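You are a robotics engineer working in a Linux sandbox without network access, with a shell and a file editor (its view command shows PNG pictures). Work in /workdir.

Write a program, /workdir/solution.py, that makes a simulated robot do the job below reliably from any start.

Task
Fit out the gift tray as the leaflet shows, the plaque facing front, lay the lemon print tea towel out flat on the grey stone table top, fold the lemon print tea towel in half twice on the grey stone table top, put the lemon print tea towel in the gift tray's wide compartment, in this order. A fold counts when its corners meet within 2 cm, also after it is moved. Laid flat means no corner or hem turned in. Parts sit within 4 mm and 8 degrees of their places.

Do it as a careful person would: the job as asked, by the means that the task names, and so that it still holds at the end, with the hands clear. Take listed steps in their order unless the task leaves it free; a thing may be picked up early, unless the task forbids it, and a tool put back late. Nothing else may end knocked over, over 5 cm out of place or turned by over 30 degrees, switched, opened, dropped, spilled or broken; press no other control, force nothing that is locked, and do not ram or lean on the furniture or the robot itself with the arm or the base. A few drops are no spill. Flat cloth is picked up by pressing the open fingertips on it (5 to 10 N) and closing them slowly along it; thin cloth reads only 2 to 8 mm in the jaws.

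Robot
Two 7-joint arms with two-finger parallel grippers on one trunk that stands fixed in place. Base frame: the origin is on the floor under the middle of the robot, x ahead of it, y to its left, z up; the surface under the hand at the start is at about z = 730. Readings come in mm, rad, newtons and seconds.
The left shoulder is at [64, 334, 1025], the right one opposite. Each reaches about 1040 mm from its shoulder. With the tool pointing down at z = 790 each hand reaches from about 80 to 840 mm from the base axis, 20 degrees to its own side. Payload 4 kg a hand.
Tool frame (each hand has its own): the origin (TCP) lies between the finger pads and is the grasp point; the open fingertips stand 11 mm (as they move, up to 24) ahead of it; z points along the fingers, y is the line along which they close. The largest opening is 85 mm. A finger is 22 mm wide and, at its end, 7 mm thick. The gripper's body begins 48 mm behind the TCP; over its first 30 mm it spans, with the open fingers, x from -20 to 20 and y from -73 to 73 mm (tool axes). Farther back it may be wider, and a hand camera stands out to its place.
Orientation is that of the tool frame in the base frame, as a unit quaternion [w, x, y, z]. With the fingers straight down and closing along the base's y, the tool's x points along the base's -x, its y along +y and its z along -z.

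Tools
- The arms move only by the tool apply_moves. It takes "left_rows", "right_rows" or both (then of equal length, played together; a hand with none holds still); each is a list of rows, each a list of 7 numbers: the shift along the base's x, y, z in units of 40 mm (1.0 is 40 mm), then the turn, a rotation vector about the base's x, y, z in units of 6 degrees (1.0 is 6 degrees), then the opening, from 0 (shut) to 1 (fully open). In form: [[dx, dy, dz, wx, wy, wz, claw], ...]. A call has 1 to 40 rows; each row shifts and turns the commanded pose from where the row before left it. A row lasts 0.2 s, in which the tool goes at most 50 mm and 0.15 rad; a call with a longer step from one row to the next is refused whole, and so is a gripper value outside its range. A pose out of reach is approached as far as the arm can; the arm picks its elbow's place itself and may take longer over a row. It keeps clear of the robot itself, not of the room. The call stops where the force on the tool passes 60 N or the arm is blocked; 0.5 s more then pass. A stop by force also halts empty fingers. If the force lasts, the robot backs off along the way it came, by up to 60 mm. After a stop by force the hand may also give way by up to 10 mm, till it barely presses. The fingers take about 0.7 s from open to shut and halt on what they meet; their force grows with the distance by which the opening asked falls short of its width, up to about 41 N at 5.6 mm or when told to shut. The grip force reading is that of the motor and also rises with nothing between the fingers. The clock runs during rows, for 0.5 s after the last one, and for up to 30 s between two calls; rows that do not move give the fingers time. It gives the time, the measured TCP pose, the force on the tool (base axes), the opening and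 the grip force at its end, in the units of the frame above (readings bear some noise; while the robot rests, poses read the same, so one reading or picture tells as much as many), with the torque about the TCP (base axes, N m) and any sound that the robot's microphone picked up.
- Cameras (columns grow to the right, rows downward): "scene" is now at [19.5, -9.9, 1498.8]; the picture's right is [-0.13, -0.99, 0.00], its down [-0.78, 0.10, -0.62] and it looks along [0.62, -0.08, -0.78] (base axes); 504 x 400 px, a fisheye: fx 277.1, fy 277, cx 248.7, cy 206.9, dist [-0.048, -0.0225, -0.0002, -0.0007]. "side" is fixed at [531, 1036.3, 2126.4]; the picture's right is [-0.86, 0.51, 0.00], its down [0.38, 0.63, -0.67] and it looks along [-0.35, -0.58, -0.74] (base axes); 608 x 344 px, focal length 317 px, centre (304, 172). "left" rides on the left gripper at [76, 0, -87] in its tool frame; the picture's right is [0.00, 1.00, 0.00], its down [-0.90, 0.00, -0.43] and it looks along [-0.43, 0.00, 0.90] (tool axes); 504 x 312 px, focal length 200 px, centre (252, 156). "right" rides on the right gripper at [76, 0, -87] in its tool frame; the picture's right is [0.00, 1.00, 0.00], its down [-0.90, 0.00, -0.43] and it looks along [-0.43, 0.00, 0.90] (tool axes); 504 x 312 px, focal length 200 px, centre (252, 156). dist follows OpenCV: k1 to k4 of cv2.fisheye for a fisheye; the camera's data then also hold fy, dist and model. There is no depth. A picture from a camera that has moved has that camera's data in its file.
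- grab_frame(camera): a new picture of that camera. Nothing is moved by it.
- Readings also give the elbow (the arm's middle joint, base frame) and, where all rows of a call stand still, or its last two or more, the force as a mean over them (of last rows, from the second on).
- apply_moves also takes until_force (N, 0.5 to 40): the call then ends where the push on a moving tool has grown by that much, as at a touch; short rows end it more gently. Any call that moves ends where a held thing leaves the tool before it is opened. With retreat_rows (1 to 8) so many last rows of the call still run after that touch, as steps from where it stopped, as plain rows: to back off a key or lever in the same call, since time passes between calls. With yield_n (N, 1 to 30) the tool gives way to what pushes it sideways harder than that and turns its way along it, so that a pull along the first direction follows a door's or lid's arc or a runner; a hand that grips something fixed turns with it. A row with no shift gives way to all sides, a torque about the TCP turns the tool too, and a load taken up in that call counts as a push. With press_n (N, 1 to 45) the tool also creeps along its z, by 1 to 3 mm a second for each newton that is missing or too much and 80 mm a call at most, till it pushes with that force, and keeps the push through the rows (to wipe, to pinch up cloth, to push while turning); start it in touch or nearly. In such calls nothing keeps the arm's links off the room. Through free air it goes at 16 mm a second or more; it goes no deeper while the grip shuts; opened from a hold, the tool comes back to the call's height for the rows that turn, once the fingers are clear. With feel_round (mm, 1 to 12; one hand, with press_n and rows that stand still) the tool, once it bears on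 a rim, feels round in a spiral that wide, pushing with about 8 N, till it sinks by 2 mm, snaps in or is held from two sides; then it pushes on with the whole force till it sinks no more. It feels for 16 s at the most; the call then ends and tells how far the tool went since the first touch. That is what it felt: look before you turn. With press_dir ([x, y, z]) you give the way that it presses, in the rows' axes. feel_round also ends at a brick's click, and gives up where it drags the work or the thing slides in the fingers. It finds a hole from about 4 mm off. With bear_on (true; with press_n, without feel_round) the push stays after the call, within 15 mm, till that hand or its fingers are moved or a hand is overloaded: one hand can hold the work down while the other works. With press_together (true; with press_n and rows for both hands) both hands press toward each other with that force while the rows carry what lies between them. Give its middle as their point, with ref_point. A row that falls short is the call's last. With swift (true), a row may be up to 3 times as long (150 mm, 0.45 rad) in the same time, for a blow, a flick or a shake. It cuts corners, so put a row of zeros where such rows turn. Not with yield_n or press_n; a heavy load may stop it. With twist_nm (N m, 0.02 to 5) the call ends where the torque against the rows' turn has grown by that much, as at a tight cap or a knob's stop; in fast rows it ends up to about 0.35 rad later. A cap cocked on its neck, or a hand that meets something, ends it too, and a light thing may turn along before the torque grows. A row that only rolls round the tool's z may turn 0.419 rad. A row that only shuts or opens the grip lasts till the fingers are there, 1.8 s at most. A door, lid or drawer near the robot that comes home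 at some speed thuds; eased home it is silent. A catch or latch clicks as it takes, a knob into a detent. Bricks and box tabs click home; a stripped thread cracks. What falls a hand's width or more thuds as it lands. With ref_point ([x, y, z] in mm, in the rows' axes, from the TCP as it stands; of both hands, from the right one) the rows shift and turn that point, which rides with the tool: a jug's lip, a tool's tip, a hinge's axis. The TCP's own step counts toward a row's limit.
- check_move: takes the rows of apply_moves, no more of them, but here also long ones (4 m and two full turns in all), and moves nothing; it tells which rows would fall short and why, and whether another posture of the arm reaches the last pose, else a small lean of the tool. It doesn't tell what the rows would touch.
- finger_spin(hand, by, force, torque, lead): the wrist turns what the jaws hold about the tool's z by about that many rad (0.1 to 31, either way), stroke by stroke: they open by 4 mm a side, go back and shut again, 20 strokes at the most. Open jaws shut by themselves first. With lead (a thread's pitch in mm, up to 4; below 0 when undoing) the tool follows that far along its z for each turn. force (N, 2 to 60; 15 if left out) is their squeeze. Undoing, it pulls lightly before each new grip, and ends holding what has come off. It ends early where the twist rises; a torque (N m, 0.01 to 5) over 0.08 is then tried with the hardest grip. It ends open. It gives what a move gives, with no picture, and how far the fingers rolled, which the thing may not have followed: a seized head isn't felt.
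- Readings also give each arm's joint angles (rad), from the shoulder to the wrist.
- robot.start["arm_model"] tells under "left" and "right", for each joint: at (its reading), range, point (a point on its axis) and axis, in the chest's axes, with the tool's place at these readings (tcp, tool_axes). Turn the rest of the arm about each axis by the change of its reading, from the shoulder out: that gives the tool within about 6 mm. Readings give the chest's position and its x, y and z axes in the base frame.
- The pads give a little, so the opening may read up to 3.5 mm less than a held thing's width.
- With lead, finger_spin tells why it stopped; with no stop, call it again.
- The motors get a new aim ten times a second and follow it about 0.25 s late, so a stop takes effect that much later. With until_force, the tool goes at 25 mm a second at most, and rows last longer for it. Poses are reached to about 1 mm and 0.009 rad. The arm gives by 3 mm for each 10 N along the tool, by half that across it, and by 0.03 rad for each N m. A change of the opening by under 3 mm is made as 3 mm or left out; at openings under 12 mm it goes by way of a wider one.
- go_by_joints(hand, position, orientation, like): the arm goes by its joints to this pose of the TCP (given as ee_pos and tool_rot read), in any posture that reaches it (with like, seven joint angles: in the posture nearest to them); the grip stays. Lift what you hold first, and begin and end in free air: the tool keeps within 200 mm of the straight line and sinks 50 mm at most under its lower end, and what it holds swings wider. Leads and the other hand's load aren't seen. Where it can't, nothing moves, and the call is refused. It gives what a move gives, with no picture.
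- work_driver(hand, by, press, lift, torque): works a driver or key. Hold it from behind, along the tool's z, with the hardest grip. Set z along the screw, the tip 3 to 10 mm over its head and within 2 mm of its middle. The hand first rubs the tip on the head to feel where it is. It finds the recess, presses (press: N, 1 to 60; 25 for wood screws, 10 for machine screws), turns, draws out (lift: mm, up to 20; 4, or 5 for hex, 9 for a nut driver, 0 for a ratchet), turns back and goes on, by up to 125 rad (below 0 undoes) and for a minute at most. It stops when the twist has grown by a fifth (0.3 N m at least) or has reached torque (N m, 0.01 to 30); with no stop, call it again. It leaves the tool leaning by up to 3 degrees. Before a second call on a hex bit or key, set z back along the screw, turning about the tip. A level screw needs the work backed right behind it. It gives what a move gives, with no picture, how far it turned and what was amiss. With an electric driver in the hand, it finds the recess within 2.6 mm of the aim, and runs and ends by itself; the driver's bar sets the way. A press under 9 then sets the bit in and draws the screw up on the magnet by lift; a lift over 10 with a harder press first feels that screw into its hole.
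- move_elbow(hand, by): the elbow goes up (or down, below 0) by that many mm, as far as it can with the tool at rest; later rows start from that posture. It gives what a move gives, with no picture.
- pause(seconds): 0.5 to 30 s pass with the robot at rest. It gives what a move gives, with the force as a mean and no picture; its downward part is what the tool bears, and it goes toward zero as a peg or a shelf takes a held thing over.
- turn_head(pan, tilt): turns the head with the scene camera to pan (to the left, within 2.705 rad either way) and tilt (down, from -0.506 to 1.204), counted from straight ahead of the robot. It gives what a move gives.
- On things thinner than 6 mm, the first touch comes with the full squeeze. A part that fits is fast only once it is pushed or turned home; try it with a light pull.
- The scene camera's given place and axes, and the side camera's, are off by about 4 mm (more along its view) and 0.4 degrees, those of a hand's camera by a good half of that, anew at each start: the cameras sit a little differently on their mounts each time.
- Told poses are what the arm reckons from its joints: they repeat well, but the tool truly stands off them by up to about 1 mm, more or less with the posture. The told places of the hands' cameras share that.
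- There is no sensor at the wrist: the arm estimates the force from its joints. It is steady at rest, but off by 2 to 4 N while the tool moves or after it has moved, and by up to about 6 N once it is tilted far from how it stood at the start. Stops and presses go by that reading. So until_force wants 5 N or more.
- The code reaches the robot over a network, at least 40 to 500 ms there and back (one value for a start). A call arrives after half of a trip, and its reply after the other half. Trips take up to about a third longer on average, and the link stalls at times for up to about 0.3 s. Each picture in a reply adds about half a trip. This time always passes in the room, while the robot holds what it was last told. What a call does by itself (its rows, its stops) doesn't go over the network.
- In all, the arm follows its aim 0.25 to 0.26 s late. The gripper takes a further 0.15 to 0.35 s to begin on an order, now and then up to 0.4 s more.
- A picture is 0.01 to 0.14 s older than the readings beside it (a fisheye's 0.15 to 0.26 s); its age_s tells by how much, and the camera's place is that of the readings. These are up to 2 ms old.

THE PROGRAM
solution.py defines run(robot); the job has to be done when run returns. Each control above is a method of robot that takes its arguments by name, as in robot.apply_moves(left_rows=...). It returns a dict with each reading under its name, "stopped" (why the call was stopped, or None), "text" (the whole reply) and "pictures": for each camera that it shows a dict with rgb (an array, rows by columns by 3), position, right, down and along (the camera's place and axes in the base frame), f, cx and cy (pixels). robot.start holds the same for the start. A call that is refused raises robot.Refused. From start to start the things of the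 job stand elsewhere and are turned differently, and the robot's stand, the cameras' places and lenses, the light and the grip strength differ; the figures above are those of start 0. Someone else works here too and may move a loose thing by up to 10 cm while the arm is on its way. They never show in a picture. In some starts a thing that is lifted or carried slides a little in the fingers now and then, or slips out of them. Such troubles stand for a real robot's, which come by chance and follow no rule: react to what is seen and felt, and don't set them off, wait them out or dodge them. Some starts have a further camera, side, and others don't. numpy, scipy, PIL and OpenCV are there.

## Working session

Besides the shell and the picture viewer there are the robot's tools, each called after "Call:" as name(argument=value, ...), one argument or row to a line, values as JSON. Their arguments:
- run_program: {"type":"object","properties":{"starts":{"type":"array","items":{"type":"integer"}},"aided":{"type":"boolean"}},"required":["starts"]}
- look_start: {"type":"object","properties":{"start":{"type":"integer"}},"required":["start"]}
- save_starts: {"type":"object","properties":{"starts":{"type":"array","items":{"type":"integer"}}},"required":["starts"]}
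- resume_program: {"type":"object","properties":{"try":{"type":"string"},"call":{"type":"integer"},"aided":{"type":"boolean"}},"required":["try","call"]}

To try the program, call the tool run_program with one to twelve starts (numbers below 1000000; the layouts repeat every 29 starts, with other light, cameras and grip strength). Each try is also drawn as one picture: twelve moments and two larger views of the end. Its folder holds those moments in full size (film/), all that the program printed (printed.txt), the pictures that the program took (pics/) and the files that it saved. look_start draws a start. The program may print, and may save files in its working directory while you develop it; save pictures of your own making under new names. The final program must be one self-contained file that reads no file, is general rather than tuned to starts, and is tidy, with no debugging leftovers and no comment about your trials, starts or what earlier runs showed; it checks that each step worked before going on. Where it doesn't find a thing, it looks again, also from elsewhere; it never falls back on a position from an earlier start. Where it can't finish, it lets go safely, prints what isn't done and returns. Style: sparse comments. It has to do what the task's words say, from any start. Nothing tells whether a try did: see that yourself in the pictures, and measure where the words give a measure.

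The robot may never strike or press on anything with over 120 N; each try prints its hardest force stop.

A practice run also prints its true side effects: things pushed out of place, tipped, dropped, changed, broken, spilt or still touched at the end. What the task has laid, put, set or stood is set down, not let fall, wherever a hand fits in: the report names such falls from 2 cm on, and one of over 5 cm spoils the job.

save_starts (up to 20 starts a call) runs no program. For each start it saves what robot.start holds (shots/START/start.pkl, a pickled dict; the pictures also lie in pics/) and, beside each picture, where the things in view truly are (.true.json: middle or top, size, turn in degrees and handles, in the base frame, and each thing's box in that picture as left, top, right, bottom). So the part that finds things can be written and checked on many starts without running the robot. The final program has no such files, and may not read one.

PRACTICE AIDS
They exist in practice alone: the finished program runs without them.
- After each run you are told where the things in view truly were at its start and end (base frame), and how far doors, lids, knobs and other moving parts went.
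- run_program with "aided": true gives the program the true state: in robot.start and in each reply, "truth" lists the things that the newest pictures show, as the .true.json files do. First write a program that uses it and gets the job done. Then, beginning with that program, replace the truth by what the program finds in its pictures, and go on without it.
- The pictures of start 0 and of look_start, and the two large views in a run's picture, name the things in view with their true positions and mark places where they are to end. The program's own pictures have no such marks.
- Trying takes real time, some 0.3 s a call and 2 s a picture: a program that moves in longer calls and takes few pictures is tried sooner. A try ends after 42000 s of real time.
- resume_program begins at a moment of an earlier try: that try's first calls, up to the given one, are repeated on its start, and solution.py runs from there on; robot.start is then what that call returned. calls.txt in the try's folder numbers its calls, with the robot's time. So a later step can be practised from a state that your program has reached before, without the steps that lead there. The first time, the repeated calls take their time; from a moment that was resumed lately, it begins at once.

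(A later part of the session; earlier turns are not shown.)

```bash
cd /workdir && wc -l src/*.py && cat src/v_fold.py
```

```text
   163 src/a_rig.py
    35 src/b_cam.py
   162 src/c_arm.py
   152 src/d_motion.py
   139 src/e_see.py
    94 src/f_fit.py
   221 src/g_scene.py
   281 src/h_parts.py
   326 src/i_fitter.py
    91 src/s_slide.py
   243 src/t_cloth.py
   421 src/u_towel.py
   328 src/v_fold.py
    15 src/z_run.py
  2671 total


SLANT, BITE, EAR = 50.0, 24.0, 29.0
CUFF, DEEP_CUFF, STRADDLE = 41.0, 54.0, 78.0
TWO_LAYERS, THREE_LAYERS, FOUR_LAYERS, WAD = 2.2, 2.8, 3.5, 9.5
HALVED, QUARTERED = (225, 316), (232, 160)
ARC = ((0.9, 0.18), (0.55, 0.56), (0.15, 0.83), (-0.2, 0.8), (-0.55, 0.58), (-0.8, 0.3), (-0.94, 0.11), (-1, -0.03))
WIDE, NOOK = np.array([[-46.0, 0.0, 0.0], [-141.0, -128.0, 0.0]])
INTO_TRAY = ((-70, 215), (0, 210), (14, 178), (2, 135), (-60, 60), (-95, 30))


def leaning(toward, degrees):
    """The lean of a hand whose body tips this way."""
    return np.radians(degrees) * left_of(toward)


class Flap:
    """The half of the once folded towel that is turned over: its hem runs from the folded edge to the open corner."""

    def __init__(self, hem, goal):
        self.hem, self.goal, self.length = hem, goal, norm(hem[1] - hem[0])
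        self.along = unit(hem[1] - hem[0])
        self.out = left_of(self.along) * np.sign(left_of(self.along) @ (hem[0] - goal[0]))
        self.yaw = heading(-self.along)

    def astride(self, s, opening, spin=0.0, depth=BITE, height=1.5, slant=SLANT):
        """A slanted pose with one fingertip on the table under the hem."""
        R = joined(self.yaw, leaning(self.out, slant))
        R = turn(R[:, 2], spin * np.sign(np.cross(R[:, 2], UP) @ self.along)) @ R
        up = R[:, 1] * np.sign(R[2, 1])
        nose = self.hem[0] + s * self.along - depth * self.out + (7 * up[2] + 11 * abs(R[2, 0]) + height) * UP
        return nose + opening / 2 * up - tip_ahead(opening) * R[:, 2], R, opening / JAW

    def across(self, tip):
        """The points of the hem and of the opposite side that lie abreast of a fingertip."""
        share = (tip - self.hem[0]) @ self.along / self.length
        return [ends[0] + share * (ends[1] - ends[0]) for ends in (self.hem, self.goal)]

    def over(self, h, tip, arc, end=None):
        """Stops on the arc that takes a point of the flap to its mirror image, or shifted so that they end above a given point."""
        a, b = self.across(tip)
        radius, leans = (tip - (a + b) / 2) @ unit(a - b), (-30, 0, SLANT) if h == "right" else (-45, 0, 0)
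        centre = (a + b) / 2 if end is None else end + radius * unit(a - b)
        return [(centre + radius * x * unit(a - b) + (radius * z + 13) * UP, self.yaw, leaning(self.out, np.interp(x, (-0.8, 0.2, 0.95), leans)))
                for x, z in arc]


class Folder(Spreader):
    """Folds the spread towel twice."""

    pack = None

    def landing(self, place):
        """How far ahead in this frame the hems first come down: a good way back, but on the table."""
        return max(-LONG / 4 - 80, 14 - self.table.into(place.out([[0, -SHORT / 2, 0], [0, SHORT / 2, 0]]))[:, 0].min())

    def folding_places(self):
        """Places for the first fold, those first where the second is easiest."""
        def strain(place):
            flap = Flap(*(place.out([[LONG / 4, y, 0], [-LONG / 4, y, 0]]) for y in (-SHORT / 2, SHORT / 2)))
            threading = max(self.cost("right", *flap.astride(*stop)[:2], stop[1]) for stop in ((70, 68, 40, -35), (200, 34)))
            turning = self.way_cost({h: flap.over(h, flap.hem[0] - BITE * flap.out + s * flap.along, ARC[::7]) for h, s in zip(HANDS, (22, 200))})
            pinching = self.pinch_cost("left", flap.hem[0] - BITE * flap.out, flap.yaw + 90)[0]
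            return turning + threading + pinching + max(self.landing(place) + LONG / 4 + 55, 0) / 40
        places = [Place([x, y, self.floor()], 13) for x in (420, 440, 460, 480) for y in (-35, -10, -60, 15, -80, -100)]
        return sorted((place for place in places if self.has_room(place, -self.landing(place), LONG / 2 + 70, SHORT - 30)), key=strain)[:4]

    def first_fold(self, cloth):
        """Lifted along its middle line, the halves hang evenly and are laid down together; a crimped corner is safer in the lower."""
        corners = cloth.squared()
        a, b, c, d = np.roll(corners, int(norm(corners[0] - corners[1]) < norm(corners[1] - corners[2])), 0)
        ends, hang = cloth.across((a + b) / 2, (c + d) / 2, INSET + 1), (LONG - PINCH) / 2
        pairs = [pair + 4 * left_of(unit(pair[0] - pair[1])) for pair in (ends, ends[::-1])]
        safer = [pair for pair in pairs if all((tip - cloth.middle) @ left_of(pair[1] - pair[0]) > 0 for tip in self.crimped)]
        lays = [(place, drape(self.landing(place), hang - LONG / 4, hang)) for place in self.folding_places()]
        lift = self.best_lift(safer, lays)[1] or self.best_lift(pairs, lays)[1]
        if lift is None:
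            self.loosen(cloth)
            raise Trouble("the hands do not reach the towel together")
        self.pinch_both(lift, (PINCH, 58, 66), (a + d - b - c) / 2 @ unit(ends[1] - ends[0]) + 0.5)
        self.carry(lift.rise(), 24)
        self.carry(lift.onward(), 24)
        self.let_go(HANDS, 26)
        self.pack = lift.place

    def edge_pinch(self, h, edge, out, yaw, cuff):
        """One finger holds the cloth down while the other, rolled down onto the table, pushes its edge in till all layers rise."""
        def pose(gap):
            return self.holding(h, edge + (gap / 2 - cuff) * out, yaw, leaning(out, 3.1 * min(CUFF / cuff, 1)), True)
        self.stand_on({h: pose(cuff + 7)}, cuff + 7)
        claws = closing(cuff + 7)
        poses = [pose(max(claw * JAW, 6)) for claw in np.r_[claws[0], claws]]
        self.play({h: [(at(p, self.aim[h][0][2]), R, claw) for (p, R), claw in zip(poses, claws)]}, press_n=8, press_dir=DOWN)

    def stand_by(self, flap, h):
        self.travel(h, *flap.astride(75, 68, 40, -40, 30)[:2], self.floor() + 130, 68)

    def trace(self, flap, h, start, end, drawn_in):
        """The other hand lifts the folded corner that it holds till this one has all hems between its fingers; a thick pack
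        is first covered by the upper finger. Then the corner is pinned down, and this hand slides along the hems and grips their end."""
        helper, depth = other(h), BITE + 9 + drawn_in
        tip, yaw = at(self.tip(helper), self.floor()), self.yaw(helper)
        lifted = [(tip + (ahead + drawn_in / 3) * flap.along + z * (UP - (15 - drawn_in) / 60 * flap.out), yaw, leaning(-flap.out, lean))
                  for ahead, z, lean in ((1, 25, 5), (17, 64, 22), (7, 38, 22), (1, 12, 21))]
        if drawn_in:
            self.carry({helper: lifted[3:]}, 15)
            self.go(h, *flap.astride(start + 8, JAW, 30, -7, slant=45), step=15)
        self.carry({helper: lifted[bool(drawn_in):2]}, 15)
        entry = flap.astride(start + 4, JAW, 32, depth - 25) if drawn_in else flap.astride(start, 68, 40, -30)
        self.move({h: [entry, flap.astride(start, 68, 40, depth)]}, step=12)
        self.move({h: [flap.astride(start + 16, 54, 22, depth - 2), flap.astride(start + 26, 36, 0, depth - 6)],
                   **self.posed({helper: lifted[2:]})}, step=8)
        self.touch(helper, self.aim[helper][0] - 20 * UP)
        self.go(h, *flap.astride(end, 34), step=10)
        gaps = [34, 34, 28, 22, 16, 11, 0, 0, 0]
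        self.play({h: [(*flap.astride(end, max(a, 3))[:2], b / JAW) for a, b in zip(gaps, gaps[1:])]})

    def has_all(self, flap, h):
        """Whether bare table shows under a slanted hand when it lifts the hems a little."""
        p, under = self.aim[h][0], Place(at(self.tip(h), self.floor()), heading(flap.out))
        self.go(h, p + 24 * UP, step=8)
        colour, seen = Sheet(under, (2, -52), (22, 14), 1.5).draw([self.frame(h)], 2)
        self.go(h, p, step=8)
        light, yellow, _ = tints(colour, 1)
        return (seen & (abs(yellow) > 0.15) & (light > 0.37)).sum() <= 0.15 * seen.sum()

    def brush_off(self, h, way):
        """Opens a hand and topples the ridge that it held this way."""
        p, R = self.aim[h]
        self.move({h: [(p + s * way + z * UP, R, 30 / JAW) for s, z in ((0, 3), (8, 4), (16, 4), (55, 5), (60, 50))]}, step=12)

    def slip_off(self, h):
        """A slanted hand raises its upper finger and draws back from under the cloth."""
        p, R = self.aim[h]
        up = R[:, 1] * np.sign(R[2, 1])
        steps = ((0.1, 0), (7, 0), (11, 0), (11, 12), (11, 24), (11, 36), (11, 50), (11, 70))
        self.play({h: [(p + rise * up - back * R[:, 2], R, 26 / JAW) for rise, back in steps]})

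    def unroll(self, h, way, opening):
        """Opens a hand so that only the rear finger moves, and sweeps what it held flat this way."""
        p, R = self.aim[h]
        rear = (3 - opening / 2) * R[:, 1] * np.sign(R[:, 1] @ way)
        self.play({h: [(p + t * rear, R, opening / JAW) for t in (0.01, 0.7, 1)]})
        self.move({h: [(p + rear + x * way + z * UP, R) for x, z in ((12, 4), (48, 7), (60, 50))]}, step=15)

    def turn_over(self, flap, bite):
        """Just before they come down, the hands see where the corners of the lower half have slid to."""
        tips = {h: self.tip(h) for h in HANDS}
        self.carry({h: flap.over(h, tips[h], ARC[:-2]) for h in HANDS}, 20)
        corners = dict(zip(HANDS, flap.goal))
        for h in HANDS:
            with suppress(Trouble):
                corners[h] = self.cloth_in([self.frame(h)], corners[h], 80).outermost(corners[h], -SIDE[h] * flap.along - flap.out, 50)
        lower = Flap([corners[h] for h in HANDS], flap.hem)
        end = lower.length - min((flap.hem[1] - tips["right"]) @ flap.along, 30) + 1
        spots = {"left": (max(24, end - norm(tips["left"] - tips["right"]) - 4), CUFF - 5), "right": (end, bite)}
        self.carry({h: flap.over(h, tips[h], ARC[-2:], lower.hem[0] + s * lower.along - depth * lower.out) for h, (s, depth) in spots.items()}, 15)
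        self.unroll("left", lower.out, 38)
        self.unroll("right", lower.out, 26)

    def folded(self, size, slack, bulge=13):
        """Checks the towel's shape and that its top layer reaches the open corners."""
        cloth = self.view_bed(self.pack.origin, 380)
        if not cloth.is_oblong(size, bulge) or max(map(cloth.recess, (0, 3) if size == HALVED else (3,))) > slack:
            raise Trouble("the corners of the fold do not meet")
        return cloth

    def take_corner(self, slack):
        """Gives the flap as it lies once the right hand has both its layers close to their corner, and how deep it has them."""
        for attempt in range(4):
            a, b, c, d = self.folded(HALVED, slack + 4 * attempt, 28 if attempt else 13).squared()
            flap, width = Flap([b, a], [c, d]), norm(a - d)
            self.stand_by(flap, "right")
            self.edge_pinch("left", b - BITE * flap.out, -flap.along, flap.yaw + 90, DEEP_CUFF)
            if FOUR_LAYERS * (attempt < 2) < self.width("left") < WAD + 2 * attempt:
                self.trace(flap, "right", DEEP_CUFF + 18, flap.length - EAR, 0)
            self.brush_off("left", -flap.along)
            if TWO_LAYERS < self.width("right") < WAD:
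                cloth = self.cloth_seen("left", (a + b + 2 * (c + d)) / 6, 330, self.pack.yaw + np.array([0, 20]), False)
                _, b, c, d = cloth.squared()
                sides = [unit(cloth.rim(d + (width - clear) * unit(b - c), unit(c - d)) - d) for clear in (65, 90)]
                flap, tip = Flap([b, d + width * max(sides, key=lambda side: side @ (d - c))], [c, d]), self.tip("right")
                if (flap.hem[1] - tip) @ flap.along < EAR + 7 + attempt:
                    return flap, (cloth.rim(tip + 30 * flap.out - 50 * flap.along, -flap.out) - tip) @ flap.out
            if self.width("right") < 20:
                self.slip_off("right")
        raise Trouble("the fingers do not get both layers of the towel")

    def second_fold(self, slack):
        flap, bite = self.take_corner(slack)
        self.edge_pinch("left", flap.hem[0] + 22 * flap.along, flap.out, flap.yaw, CUFF)
        self.turn_over(flap, np.clip(bite - 6, 8, 34))
        self.pack = Place(sum(flap.goal) / 2 + SHORT / 4 * flap.out, heading(flap.out))


class Packer(Folder):
    """Lays the folded towel in the tray, which is slid within reach of both hands for that."""

    def __init__(self, robot):
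        super().__init__(robot)
        self.homes, self.served = {}, False

    def clear_bed(self):
        self.homes = {"tray": self.tray, "board": self.board}
        self.shift_board(self.table.inner([625, self.table.into(self.board.origin)[1], 0], -90))

    def swivel(self, cloth):
        """Turns the folded towel under the fingertips till the left hand gets at its hems."""
        middle = cloth.box()[0]
        goal = Place(at([max(middle.origin[0], 465), middle.origin[1]], self.floor()), -17)
        (p, R), (q, S) = (self.holding("right", at(place.origin, self.floor() - TIP + tip_ahead(JAW)), place.yaw + 90, level=True)
                          for place in (middle, goal))
        self.stand_on({"right": (p, R)}, JAW)
        self.move({"right": [(self.aim["right"][0] + q - p, S)]}, step=8, swing=3, press_n=5, press_dir=DOWN)
        self.go("right", self.aim["right"][0] + 60 * UP)
        self.pack = goal

    def squeeze(self, h, spot, yaw):
        """The fingers stand on the table on both sides of a corner and push its edges together, so that all layers rise."""
        p, R = self.pinch_cost(h, spot, yaw, STRADDLE)[1]
        self.stand_on({h: (p, R)}, STRADDLE)
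        opening = STRADDLE
        for attempt in range(3):
            claws, height = np.repeat(closing(opening), 2)[1:-3], self.aim[h][0][2] - tip_ahead(opening)
            with suppress(Slipped):
                return self.play({h: [(at(p, height + tip_ahead(gap)), R, claw) for gap, claw in zip(np.r_[opening, opening, claws * JAW], claws)]},
                                 press_n=6, press_dir=DOWN)
            opening = self.width(h)

    def take_pack(self, slack):
        """The right hand takes the folded corner, the left all four open ones."""
        for attempt in range(4):
            a, b, c, d = self.folded(QUARTERED, slack, 30).squared()
            flap = Flap([c, d], [b, a])
            inward = unit(flap.along - flap.out)
            self.stand_by(flap, "left")
            with suppress(Slipped):
                self.squeeze("right", c + (26 + 2 * attempt) * inward, heading(-inward))
                if self.width("right") > THREE_LAYERS:
                    self.trace(flap, "left", 62, flap.length - EAR - 7, 15)
                    if self.has_all(flap, "left") and self.width("left") > FOUR_LAYERS and self.width("right") > THREE_LAYERS:
                        return flap
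            self.let_go(["right"], 50, 50)
            self.slip_off("left")
        raise Trouble("the fingers do not get all layers of the folded towel")

    def serving(self, span):
        """The stops at which the hands, this far apart on the hems, lay the towel down from the divider on."""
        tray = self.tray
        return {"left": [(tray.out([x, 7 - span / 2, z]), tray.yaw + 90, leaning(-tray.R[:, 0], 40)) for x, z in INTO_TRAY],
                "right": [(tray.out([x, 7 + span / 2, z]), tray.yaw + 135, UPRIGHT) for x, z in INTO_TRAY]}

    def lift_in(self, flap):
        tips = {h: self.tip(h) for h in HANDS}
        place, _, rim = self.tray_by_rim(self.gaze(self.tray.origin))
        if rim.mean() > 0.38 and norm(place.origin - self.tray.origin) > 22:
            self.set_tray(place)
        ways = self.serving(norm((tips["left"] - tips["right"])[:2]))
        self.carry({h: [(tips[h] - x * flap.out + z * UP, self.yaw(h), leaning(flap.out, lean * (h == "left")))
                        for x, z, lean in ((4, 30, SLANT), (55, 140, 40), (110, 205, 40))] + ways[h][:2] for h in HANDS}, 22)
        self.carry({h: way[2:] for h, way in ways.items()}, 15)
        self.slip_off("left")
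        self.let_go(HANDS, 44)

    def view_tray(self, spot=WIDE):
        """The towel as seen from above this spot of the tray, and how far each point lies from the wide compartment's middle."""
        self.withdraw()
        self.wait("left")
        pic = self.look("right", self.tray.out(spot), 350, self.tray.yaw + np.array([90, 75, 105]))
        sheet = Sheet(self.tray, (-330, -260), (200, 260), 1.5)
        cloth = Cloth(sheet, *sheet.draw([unburnt(pic)], 12), True)
        return cloth, abs(self.tray.into(sheet.points) - WIDE)[..., :2]

    def lies_neatly(self, slack):
        cloth, off = self.view_tray()
        inside, misfit = (off[cloth.mask] < (103, 136)).all(1).mean(), abs(np.sort(cloth.box()[1])[::-1] - QUARTERED) * (1, 1.8)
        cloth, _ = self.view_tray(0.8 * NOOK)
        corner = np.linalg.norm(cloth.quad() - self.tray.out(NOOK), axis=1).argmin()
        return inside > 0.9 and max(cloth.recess(corner), *misfit) < slack

    def stow(self, slack):
        self.swivel(self.folded(QUARTERED, slack + 1, 18))
        self.served = True
        self.find_tray()
        if self.way_cost(self.serving(175)) > 0.75:
            self.shift_tray(Place([470, -420, self.floor()], -90))
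        self.lift_in(self.take_pack(slack + 2))
        if not self.lies_neatly(slack + 2):
            raise Trouble("the towel does not lie neatly in the wide compartment")

    def take_out(self):
        """Clears the wide compartment and the table for a new start."""
        for attempt in range(3):
            with suppress(Trouble):
                cloth, off = self.view_tray()
                depth = cloth.depth * (off < (60, 70)).all(-1)
                if depth.max() < 15:
                    break
                spot = cloth.sheet.points.reshape(-1, 3)[depth.argmax()] + (TRAY_FLOOR + 5) * UP
                self.pinch({"right": self.holding("right", spot, self.tray.yaw + 90, level=True)}, PINCH)
                self.draw_out("right")
        self.return_tray()

    def return_tray(self):
        self.shift_tray(self.homes["tray"])
        self.served = False

    def pack_towel(self):
        """Whatever does not come out neat is spread out and folded again."""
        for slack in (16, 16, 16, 17, 17, 18, 19, 20, 20, 20):
            try:
                self.put_down()
                if self.served:
                    self.take_out()
                self.first_fold(self.spread())
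                self.second_fold(slack)
                return self.stow(slack)
            except Lost:
                raise
            except Trouble as trouble:
                last = trouble
        raise last

    def tidy(self):
        self.return_tray()
        self.shift_board(self.homes["board"])
        for h in HANDS:
            self.park(h, 30)
```

```bash
cd /workdir && cat src/u_towel.py
```

```text
PINCH, CRIMP, RIDGE = 50.0, 40.0, 19.0
PATIENCE = 2.9 * 3600


def closing(opening):
    """Claw values that shut slowly, and at the last in one step."""
    return np.minimum(np.r_[opening, np.linspace(opening, 11, int(opening / 4.5)), 0, 0, 0], opening) / JAW


def drape(start, end, hang):
    """(ahead, height) for fingertips that draw what hangs under them over the table till it lies."""
    drag = end - start - hang
    return [(start, hang + 50), (start + 5, hang + 22), (start + max(0.8 * drag + 8, 70), hang - 22),
            (end - 0.5 * hang, 0.48 * hang), (end - 40, 32), (end - 12, 14), (end, 5)]


def sweep(end, flap):
    """The last of a drape with a flap ahead of the fingers: back while that comes down, then on again."""
    return [(end - 0.35 * flap, flap + 14), (end - 0.9 * flap - 10, 0.62 * flap), (end - 1.5 * flap - 12, 8), (end, 7)]


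class Lift:
    """Both hands go up from their pinches, swing round, and follow a path (ahead, height) in a frame."""

    def __init__(self, tips, yaws, swing, place, path):
        self.tips, self.yaws, self.swing, self.place, self.path = tips, yaws, swing, place, path
        self.top = place.out([path[0][0], 0, path[0][1]])
        self.middle = (tips["left"] + tips["right"]) / 2

    def stops(self, span, centres):
        arms = {h: tip - self.middle if span is None else unit(tip - self.middle) * span / 2 for h, tip in self.tips.items()}
        return {h: [(centre + turn(UP, turned) @ arms[h], self.yaws[h] + turned, UPRIGHT) for centre, turned in centres] for h in HANDS}

    def rise(self, span=None, shares=(0.05, 0.35, 0.65, 0.95, 1)):
        return self.stops(span, [(self.middle + t * (self.top - self.middle) * UP, 0) for t in shares])

    def onward(self, span=None):
        way = at(self.top - self.middle, 0)
        shares = np.sin(np.linspace(0, np.pi / 2, int(max(norm(way) / 19, abs(self.swing) / 4.5, 3)))) ** 2
        centres = [(self.top - (1 - t) * way, t * self.swing) for t in shares]
        centres += [(self.place.out([ahead, 0, height]), self.swing) for ahead, height in self.path[:1] * 7 + self.path]
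        return self.stops(span, centres)


class Clother(Slider):
    """Pinches, carries and lays down cloth."""

    def front(self, u, shift=0.0, low=60.0, high=345.0, yaw=0.0):
        """A place on the table in front of the robot, as far as these bounds along the table allow."""
        return self.table.inner([u, np.clip(self.table.into([460, 0, 0])[1] + shift, low, high), 0], yaw)

    @property
    def bed(self):
        return self.front(230)

    def wait(self, h):
        """Holds a hand up beside the bed, over the table."""
        spot = self.bed.out([60, SIDE[h] * 340, 300])
        self.travel(h, *self.holding(h, spot, self.arm[h].azimuth(spot)), self.floor() + 200, JAW)

    def cloth_in(self, pics, around=0, radius=np.inf):
        sheet = Sheet(self.table, (-40, -340), (620, 640), 1.5)
        allowed = (self.room(sheet.points + 2 * UP) > 0) | (self.table.into(sheet.points)[..., 0] < 1)
        allowed &= np.linalg.norm(sheet.points - around, axis=-1) < radius
        return Cloth(sheet, *sheet.draw([unburnt(pic) for pic in pics], 3), allowed)

    def cloth_seen(self, h, target, distance, yaws, whole=True):
        """Looks at the towel from above; from further places too if the whole is wanted and some is not clear."""
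        pics, cloth = [], None
        for attempt in range(4):
            pics.append(self.look(h, target, distance, yaws))
            try:
                cloth = self.cloth_in(pics)
            except Trouble:
                target = self.bed.out([0, 220 * (-1) ** attempt, 0])
                continue
            rim = near(cloth.mask, 4) & (cloth.depth < 6)
            hidden = rim & (~cloth.seen | (cloth.sheet.glare(cloth.colour) > 1.17) & (attempt == 0))
            if hidden.sum() < 25 or not whole:
                break
            target = self.bed.into(cloth.sheet.points[blobs(hidden)[0]].mean(0))
            target = self.bed.out(np.clip(target, [-110, -220, 0], [210, 160, 0]))
        if cloth is None:
            raise Trouble("the towel is not found")
        return cloth

    def view_bed(self, target=None, distance=440.0):
        self.withdraw()
        self.wait("left")
        return self.cloth_seen("right", self.bed.origin if target is None else target, distance, self.bed.yaw + np.array([0, -15, 15]))

    def holding(self, h, tip, yaw, lean=UPRIGHT, level=False):
        """The pose with the fingertips at a point; level keeps both tips equally high."""
        R = joined(yaw, lean)
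        p, R = self.arm[h].eased(tip, R, TIP, R[:, 1] if level else None, 50 if level else 76)
        if not level and tip[2] < self.floor() + 12:
            even = self.holding(h, tip, yaw, R[:, 1] * (R[:, 1] @ lean), True)
            if self.arm[h].strain(*even) < 0.8 and even[1][2, 0] > -0.5:
                return even
        low = p[2] + TIP * R[2, 2] - 11 * abs(R[2, 0]) - 7 * abs(R[2, 1]) - self.floor()
        return p + max(0, -low) * UP, R

    def tip(self, h):
        p, R = self.aim[h]
        return p + TIP * R[:, 2]

    def yaw(self, h):
        return split(self.aim[h][1])[0]

    def pinch_cost(self, h, tip, yaw, opening=PINCH):
        p, R = self.holding(h, at(tip, self.floor()), yaw, level=True)
        if R[2, 0] < -0.5:
            return np.inf, (p, R)
        return self.cost(h, p, R, opening, room=15) + 3 * (1 + R[2, 2]), (p, R)

    def aside(self, h, p, R):
        """A pose above this one and off to the hand's own side, clear of the other arm."""
        tip = at(p + TIP * R[:, 2], self.floor() + 110) + [0, 110 * SIDE[h], 0]
        return self.dodged(h, *self.holding(h, tip, split(R)[0]))

    def approach(self, poses, opening, gap=20.0):
        crowded = len(poses) == 2 and self.apart(poses) < 140 and max(norm(self.pos(h) - p) for h, (p, _) in poses.items()) > 70
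        for h, (p, R) in poses.items():
            stop = self.aside(h, p, R) if crowded else (p + gap * UP, R)
            self.travel(h, *stop, self.floor() + 130 * (norm(self.pos(h) - p) > 70), opening)
            self.raise_elbow(h, 25 if crowded else 60)
        if crowded and self.move({h: [(p + z * UP, R) for z in (90, gap)] for h, (p, R) in poses.items()}):
            raise Trouble("the hands do not get to the towel together")

    def withdraw(self):
        if self.apart(self.aim) < 140:
            self.move({h: [self.aside(h, *self.aim[h])] for h in HANDS})

    def stand_on(self, poses, opening):
        self.approach(poses, opening, 28)
        for h, (p, _) in poses.items():
            self.touch(h, p - 14 * UP)

    def pinch(self, poses, opening):
        self.stand_on(poses, opening)
        self.gather(poses, opening)

    def gather(self, poses, opening):
        """Shuts the fingers along the cloth; folds that spring out of them do not matter."""
        for attempt in range(3):
            with suppress(Slipped):
                return self.play({h: [(at(p, self.aim[h][0][2]), R, claw) for claw in closing(opening)] for h, (p, R) in poses.items()},
                                 press_n=8, press_dir=DOWN)
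            opening = min(map(self.width, poses))

    def let_go(self, hands, opening=PINCH, rise=90.0):
        with suppress(Slipped):
            self.grip(hands, opening, rows=2)
        with suppress(Slipped):
            self.move({h: [(self.aim[h][0] + z * UP, None) for z in (15, rise)] for h in hands}, step=25)

    def paired(self, stops):
        """Poses for both hands at their stops, leant apart as far as is needed to keep the arms clear of each other."""
        sideways = 3 * ramp(stops[0][0][2] - self.floor(), 50, 150)
        axis, options = left_of(unit(unit(stops[0][0] - stops[1][0]) + [0, sideways, 0])), []
        for angle in np.radians(range(0, 28, 3)):
            poses = {h: self.holding(h, tip, yaw, lean + SIDE[h] * angle * axis) for h, (tip, yaw, lean) in zip(HANDS, stops)}
            options.append((self.apart(poses), poses))
            if options[-1][0] > 38:
                break
        return max(options, key=lambda option: option[0])[1]

    def posed(self, ways):
        if len(ways) == 1:
            return {h: [self.holding(h, *stop) for stop in way] for h, way in ways.items()}
        pairs = [self.paired(stops) for stops in zip(ways["left"], ways["right"])]
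        return {h: [poses[h] for poses in pairs] for h in HANDS}

    def carry(self, ways, step=30.0, **options):
        """Moves fingertips that hold cloth through lists of (point, yaw, lean)."""
        stopped = self.move(self.posed(ways), step=step, **options)
        if min(self.width(h) for h in ways) < 0.4:
            raise Slipped("the towel slips out of the fingers")
        if stopped and not options:
            raise Trouble("the arms do not get through with the towel: " + stopped)
        return stopped

    def way_cost(self, ways):
        """Counts strain, lack of room, and how far the hands have to lean otherwise than wanted, most of all near the table."""
        poses, cost = self.posed(ways), 0
        for h in HANDS:
            for (p, R), (tip, yaw, lean) in zip(poses[h], ways[h]):
                off = (1 - R[:, 2] @ joined(yaw, lean)[:, 2]) * (12 if tip[2] < self.floor() + 60 else 2)
                cost = max(cost, self.cost(h, p, R, 10, room=15 - 11 * bool(lean.any())) + off)
        gap = min(self.apart(dict(zip(HANDS, pair))) for pair in zip(*poses.values()))
        return cost + (np.inf if gap < 25 else max(0, 1 - gap / 60))

    def best_lift(self, pairs, lays, span=None):
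        """The easiest way to lift by one of these pairs of points and to lay down by one of these (frame, path), with its cost.
        A pair's first point comes to lie on the frame's left."""
        lifts, best = [], (np.inf, None)
        for pair, hands in product(pairs, (HANDS, HANDS[::-1])):
            tips, ridge = dict(zip(hands, pair)), heading(pair[0] - pair[1])
            for sides in ((0, 180), (180, 180), (0, 0), (180, 0)):
                yaws = dict(zip(hands, ridge + np.array(sides)))
                costs, poses = zip(*(self.pinch_cost(h, tips[h], yaws[h]) for h in HANDS))
                for rank, (place, path) in enumerate(lays if self.apart(dict(zip(HANDS, poses))) > 20 else []):
                    lift = Lift(tips, yaws, wrap(place.yaw + 90 - ridge), place, path)
                    ways = {h: lift.rise()[h][1:3] + way[:1] + way[::-4] for h, way in lift.onward(span).items()}
                    twist = max(abs(wrap(yaw - self.arm[h].azimuth(p))) for h in HANDS for p, yaw, _ in ways[h])
                    lifts.append((sum(costs) + rank / 20 + (twist / 140) ** 8 + 20 * (twist > 150) + abs(lift.swing) / 300, lift, ways))
        for cost, lift, ways in sorted(lifts, key=lambda option: option[0]):
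            if cost < best[0]:
                best = min(best, (cost + self.way_cost(ways), lift), key=lambda option: option[0])
        return best

    def pinch_both(self, lift, openings, shear=0.0):
        """Pinches with both hands, and anew with one that holds too little. Jaws set askew take a shear out of the cloth."""
        hands = HANDS[::-1]
        for opening in openings:
            skew = np.clip(np.degrees(shear / (opening + 7)), -15, 15)
            self.pinch({h: self.pinch_cost(h, lift.tips[h], lift.yaws[h] - skew)[1] for h in hands}, opening)
            hands = [h for h in hands if self.width(h) < 1.5]
            if not hands:
                return
            self.let_go(hands, opening, rise=28)
        raise Trouble("the fingers get no hold on the towel")

    def draw_out(self, h):
        """Lifts what one hand holds and draws it out along the table."""
        arm, tip, place = self.arm[h], self.tip(h), self.front(190, yaw=90 * SIDE[h])
        free = [ahead for ahead in range(-230, 231, 10) if self.room(place.out([ahead, 0, 2])) > 60 or abs(ahead) < 100]
        out, twist = at(tip - arm.shoulder, 0), np.clip(wrap(self.yaw(h) - arm.azimuth(tip)), -120, 120)
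        stops = [at(tip + t * unit(out) * max(400 - norm(out), 0), max(tip[2], self.floor() + z)) for t, z in ((0, 40), (0.3, 200), (1, 430))]
        stops += [place.out([ahead, 0, z]) for ahead, z in drape(free[0], free[-1], free[-1] - free[0] - 60)]
        self.carry({h: [(p, arm.azimuth(p) + twist, UPRIGHT) for p in stops]}, 40)
        self.let_go([h])

    def holders(self):
        self.aim = {h: self.pose(h) for h in HANDS}
        return [h for h in HANDS if 0.4 < self.width(h) < 20]

    def put_down(self):
        """Sets down whatever cloth a hand still holds."""
        self.holders()
        low = [h for h in HANDS if self.tip(h)[2] < self.floor() + 160 and self.room(at(self.tip(h), self.floor())) > 30]
        if low:
            with suppress(Slipped):
                self.move({h: [(self.pos(h) - max(self.tip(h)[2] - self.floor() - 25, 0) * UP, None)] for h in low}, step=25)
            self.let_go(low)
        if len(self.holders()) == 1:
            with suppress(Trouble):
                h, = self.holders()
                self.wait(other(h))
                self.draw_out(h)
        tips = {h: self.tip(h) for h in self.holders()}
        if tips:
            middle = self.bed.into(np.mean(list(tips.values()), 0))
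            shift, high = self.bed.R @ (np.clip(middle, -60, 60) - middle), max(middle[2], 220)
            with suppress(Trouble):
                self.carry({h: [(at(tip + t * shift, self.floor() + z), self.yaw(h), UPRIGHT) for t, z in ((0, high), (1, high), (1, 25))]
                            for h, tip in tips.items()})
            self.let_go(list(tips))


class Spreader(Clother):
    """Spreads the towel: hung from a line near one end, as on a clothesline, it is drawn over the table and laid down."""

    def __init__(self, robot):
        super().__init__(robot)
        self.began, self.crimped = time.time(), []

    def has_room(self, place, behind, length, width):
        """Whether a cloth lies on the table there, with nothing in its way from this far behind its middle."""
        lying = self.table.into(place.out(grid_of((-length / 2, length / 2), (-width / 2, width / 2), (0,))))
        swept = place.out(grid_of(np.linspace(-behind, length / 2, 9), np.linspace(-width / 2, width / 2, 7), (2,)))
        return lying[:, 0].min() > 15 and lying[:, 1].max() < TABLE_HALF - 20 and self.room(swept, ("tray", "board", "leaflet")).min() > 12

    def lays(self, line):
        held = max(line.flap, 30)
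        start, end = -line.length / 2 - 75, line.length / 2 - held
        path = drape(start, end, line.length - held - RIDGE)
        if line.flap:
            path = [stop for stop in path if stop[1] > line.flap + 10] + sweep(end, line.flap - RIDGE)
        yaws = (90, -90) if line.length == LONG else (0, 180)
        places = [self.front(240 if yaw == 0 else 205, shift, yaw=yaw) for shift in (0, 50, -50, 100) for yaw in yaws]
        return [(place, path) for place in places if self.has_room(place, -start, line.length, line.width)][:6]

    def next_lay(self, cloth, flip):
        """The best line that both hands reach and the lift by it, if there is one."""
        best = (np.inf, None)
        for line in sorted([*cloth.hem_lines(), *cloth.tip_lines(PINCH)], key=lambda line: line.cost)[:8]:
            if flip:
                line.flip()
            if line.cost + 0.5 < best[0]:
                cost, lift = self.best_lift(line.pairs, self.lays(line), line.width - 2 * INSET)
                best = min(best, (line.cost + cost / 2, (line, lift)), key=lambda option: option[0])
        return best[1]

    def lay_anew(self, line, lift):
        self.pinch_both(lift, (PINCH, 58))
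        self.carry(lift.rise(), 40)
        span, whole = norm(np.subtract(*line.ends)), line.width - 2 * INSET - 3
        if span < whole - 5:
            taut = self.carry(lift.rise(whole, shares=(1,)), 10, until_force=7)
            span = norm(self.tip("left") - self.tip("right")) - 5 * bool(taut)
        self.carry(lift.onward(span))
        self.let_go(HANDS)

    def smooth(self, slack, ends):
        """Draws a pleat out, if both hands reach it, with shut fingers that slide on the cloth once it is taut."""
        pull, options = unit(ends[0] - ends[1]) * (slack / 2 + 7), []
        for hands, sides in product((HANDS, HANDS[::-1]), product((90, -90), repeat=2)):
            ways = {h: [(at(end + t * sense * pull, self.floor()), heading(pull) + side, UPRIGHT) for t in (0, 1)]
                    for h, end, sense, side in zip(hands, ends, (1, -1), sides)}
            twist = sum(abs(wrap(way[0][1] - self.arm[h].azimuth(way[0][0]))) for h, way in ways.items())
            options.append((self.way_cost(ways) + twist / 400, ways))
        cost, ways = min(options, key=lambda option: option[0])
        if cost == np.inf:
            return False
        poses = self.posed(ways)
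        self.stand_on({h: poses[h][0] for h in HANDS[::-1]}, 0)
        self.move({h: [self.aim[h], (self.aim[h][0] + b[0] - a[0], b[1])] for h, (a, b) in poses.items()}, step=6, press_n=6, press_dir=DOWN)
        self.move({h: [(self.aim[h][0] + 70 * UP, None)] for h in HANDS}, step=25)
        return True

    def loosen(self, cloth):
        """Hangs the towel from one hand and draws it out along the table."""
        options = []
        for nook, h, side in product(cloth.tips, HANDS, range(0, 360, 45)):
            yaw = heading(nook.inward) + side
            tip = cloth.room_for(nook.tip, direction(yaw + 90), PINCH)
            cost, pose = self.pinch_cost(h, tip, yaw)
            twist = wrap(yaw - self.arm[h].azimuth(tip))
            options.append((cost + norm(tip - nook.tip) / 30 + (twist / 90) ** 2 - 2 * nook.true, h, pose))
        cost, h, pose = min(options, key=lambda option: option[0])
        if cost == np.inf:
            raise Lost("the towel lies out of reach")
        self.park(other(h), 30)
        self.pinch({h: pose}, PINCH)
        self.draw_out(h)

    def mitre(self, pic, place):
        """Where the hems at a corner would meet, and how far behind that, along the diagonal, the cloth begins."""
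        sheet = Sheet(place, (-45, -130), (150, 130), 1)
        cloth = Cloth(sheet, *sheet.draw([unburnt(pic)], 2), self.room(sheet.points + 2 * UP, ("tray", "board")) > 0)
        x, y, _ = place.into(cloth.outline).T
        hems = [(x - side * y)[(abs(side * y - 36) < 22) & (x < 95)] for side in (1, -1)]
        if not all(map(len, hems)):
            raise Trouble("the corner is not in view")
        a, b = (np.percentile(hem, 25) for hem in hems)
        return place.out([(a + b) / 2, (b - a) / 2, 0]), x[abs(y) < 42].min() - (a + b) / 2

    def curl(self, place):
        """Looks at a corner from outside, where it seems the blunter the more it stands up."""
        hands = HANDS if self.bed.into(place.origin)[1] > 0 else HANDS[::-1]
        for (back, swing), h in product(((115, 0), (115, 28), (115, -28), (115, 55), (115, -55), (50, 0), (0, 0)), hands):
            with suppress(Trouble):
                yaw = place.yaw + swing
                view = h, place.origin - back * direction(yaw), 185, yaw + np.array([90, -90])
                if norm((self.view_pose(*view)[0] - self.arm[other(h)].shoulder)[:2]) > 190:
                    self.park(other(h), 30)
                    return self.mitre(self.look(*view), place)
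        return place.origin, 0.0

    def crimp(self, tip, inward, stroke):
        """Strokes a standing corner out and pinches it, so that its crease is bent the other way."""
        spot, options = tip + (CRIMP / 2 + 11) * inward, []
        for h, yaw in product(HANDS, heading(inward) + np.array([90, -90])):
            cost, pose = self.pinch_cost(h, spot, yaw, CRIMP)
            options.append((cost + (wrap(yaw - self.arm[h].azimuth(spot)) / 150) ** 2, h, pose))
        cost, h, (p, R) = min(options, key=lambda option: option[0])
        if cost < np.inf:
            self.park(other(h), 30)
            self.stand_on({h: (p + stroke * inward, R)}, CRIMP)
            p = at(p, self.aim[h][0][2])
            self.move({h: [(p + 4 * UP + s * inward, R) for s in (stroke, 0)]}, step=8)
            self.touch(h, p - 10 * UP)
            self.gather({h: (p, R)}, CRIMP)
            self.let_go([h], CRIMP)
            self.crimped.append(tip)

    def uncurl(self, place, slack):
        """Tells whether this corner lies flat in the end. One that curls under only gets worse by crimping."""
        last = np.inf
        for most in slack + np.array([10, 13, 14, 14]):
            tip, blunt = self.curl(place)
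            if blunt < most or blunt > last + 2:
                break
            self.crimp(tip, place.R[:, 0], max(2 * blunt + 5, 35))
            last = blunt
        return blunt < most

    def spread(self):
        """Where a corner stays turned in, the towel is laid on its other face, so that the fingers get at that corner."""
        best = idle = pulls = stale = flips = 0
        for attempt in range(70):
            if time.time() - self.began > PATIENCE:
                raise Lost("it takes too long")
            cloth, slack, self.crimped = self.view_bed(), 10 + attempt / 5 + 3 * pulls, []
            try:
                if cloth.is_smooth(slack) and (cloth.shows_all(17) or flips):
                    flat = all(self.uncurl(place, 2 * flips) for place in sorted(cloth.mitres(), key=lambda place: -place.origin[1]))
                    cloth, stale = self.view_bed(), stale if flat else 2
                    if flat and cloth.is_smooth(slack + 4) and cloth.shows_all(12):
                        return cloth
                if cloth.is_open() and pulls < 3 and not cloth.is_smooth(slack) and self.smooth(*cloth.gathers()):
                    pulls += 1
                    continue
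                share, pulls = cloth.area / (LONG * SHORT), 0
                best, idle = (share, 0) if share > min(best + 0.05, 0.72) else (best, idle + 1)
                flip = share > 0.72 and stale == 2
                stale, flips = (stale + 1) % 3 * (share > 0.72), flips + flip
                lay = idle < 1 + (share > 0.31) + (len(cloth.corners) > 2) and self.next_lay(cloth, flip)
                if lay:
                    self.lay_anew(*lay)
                else:
                    best = 0
                    self.loosen(cloth)
            except Lost:
                raise
            except Trouble:
                self.put_down()
        raise Lost("the towel does not come to lie flat")
```

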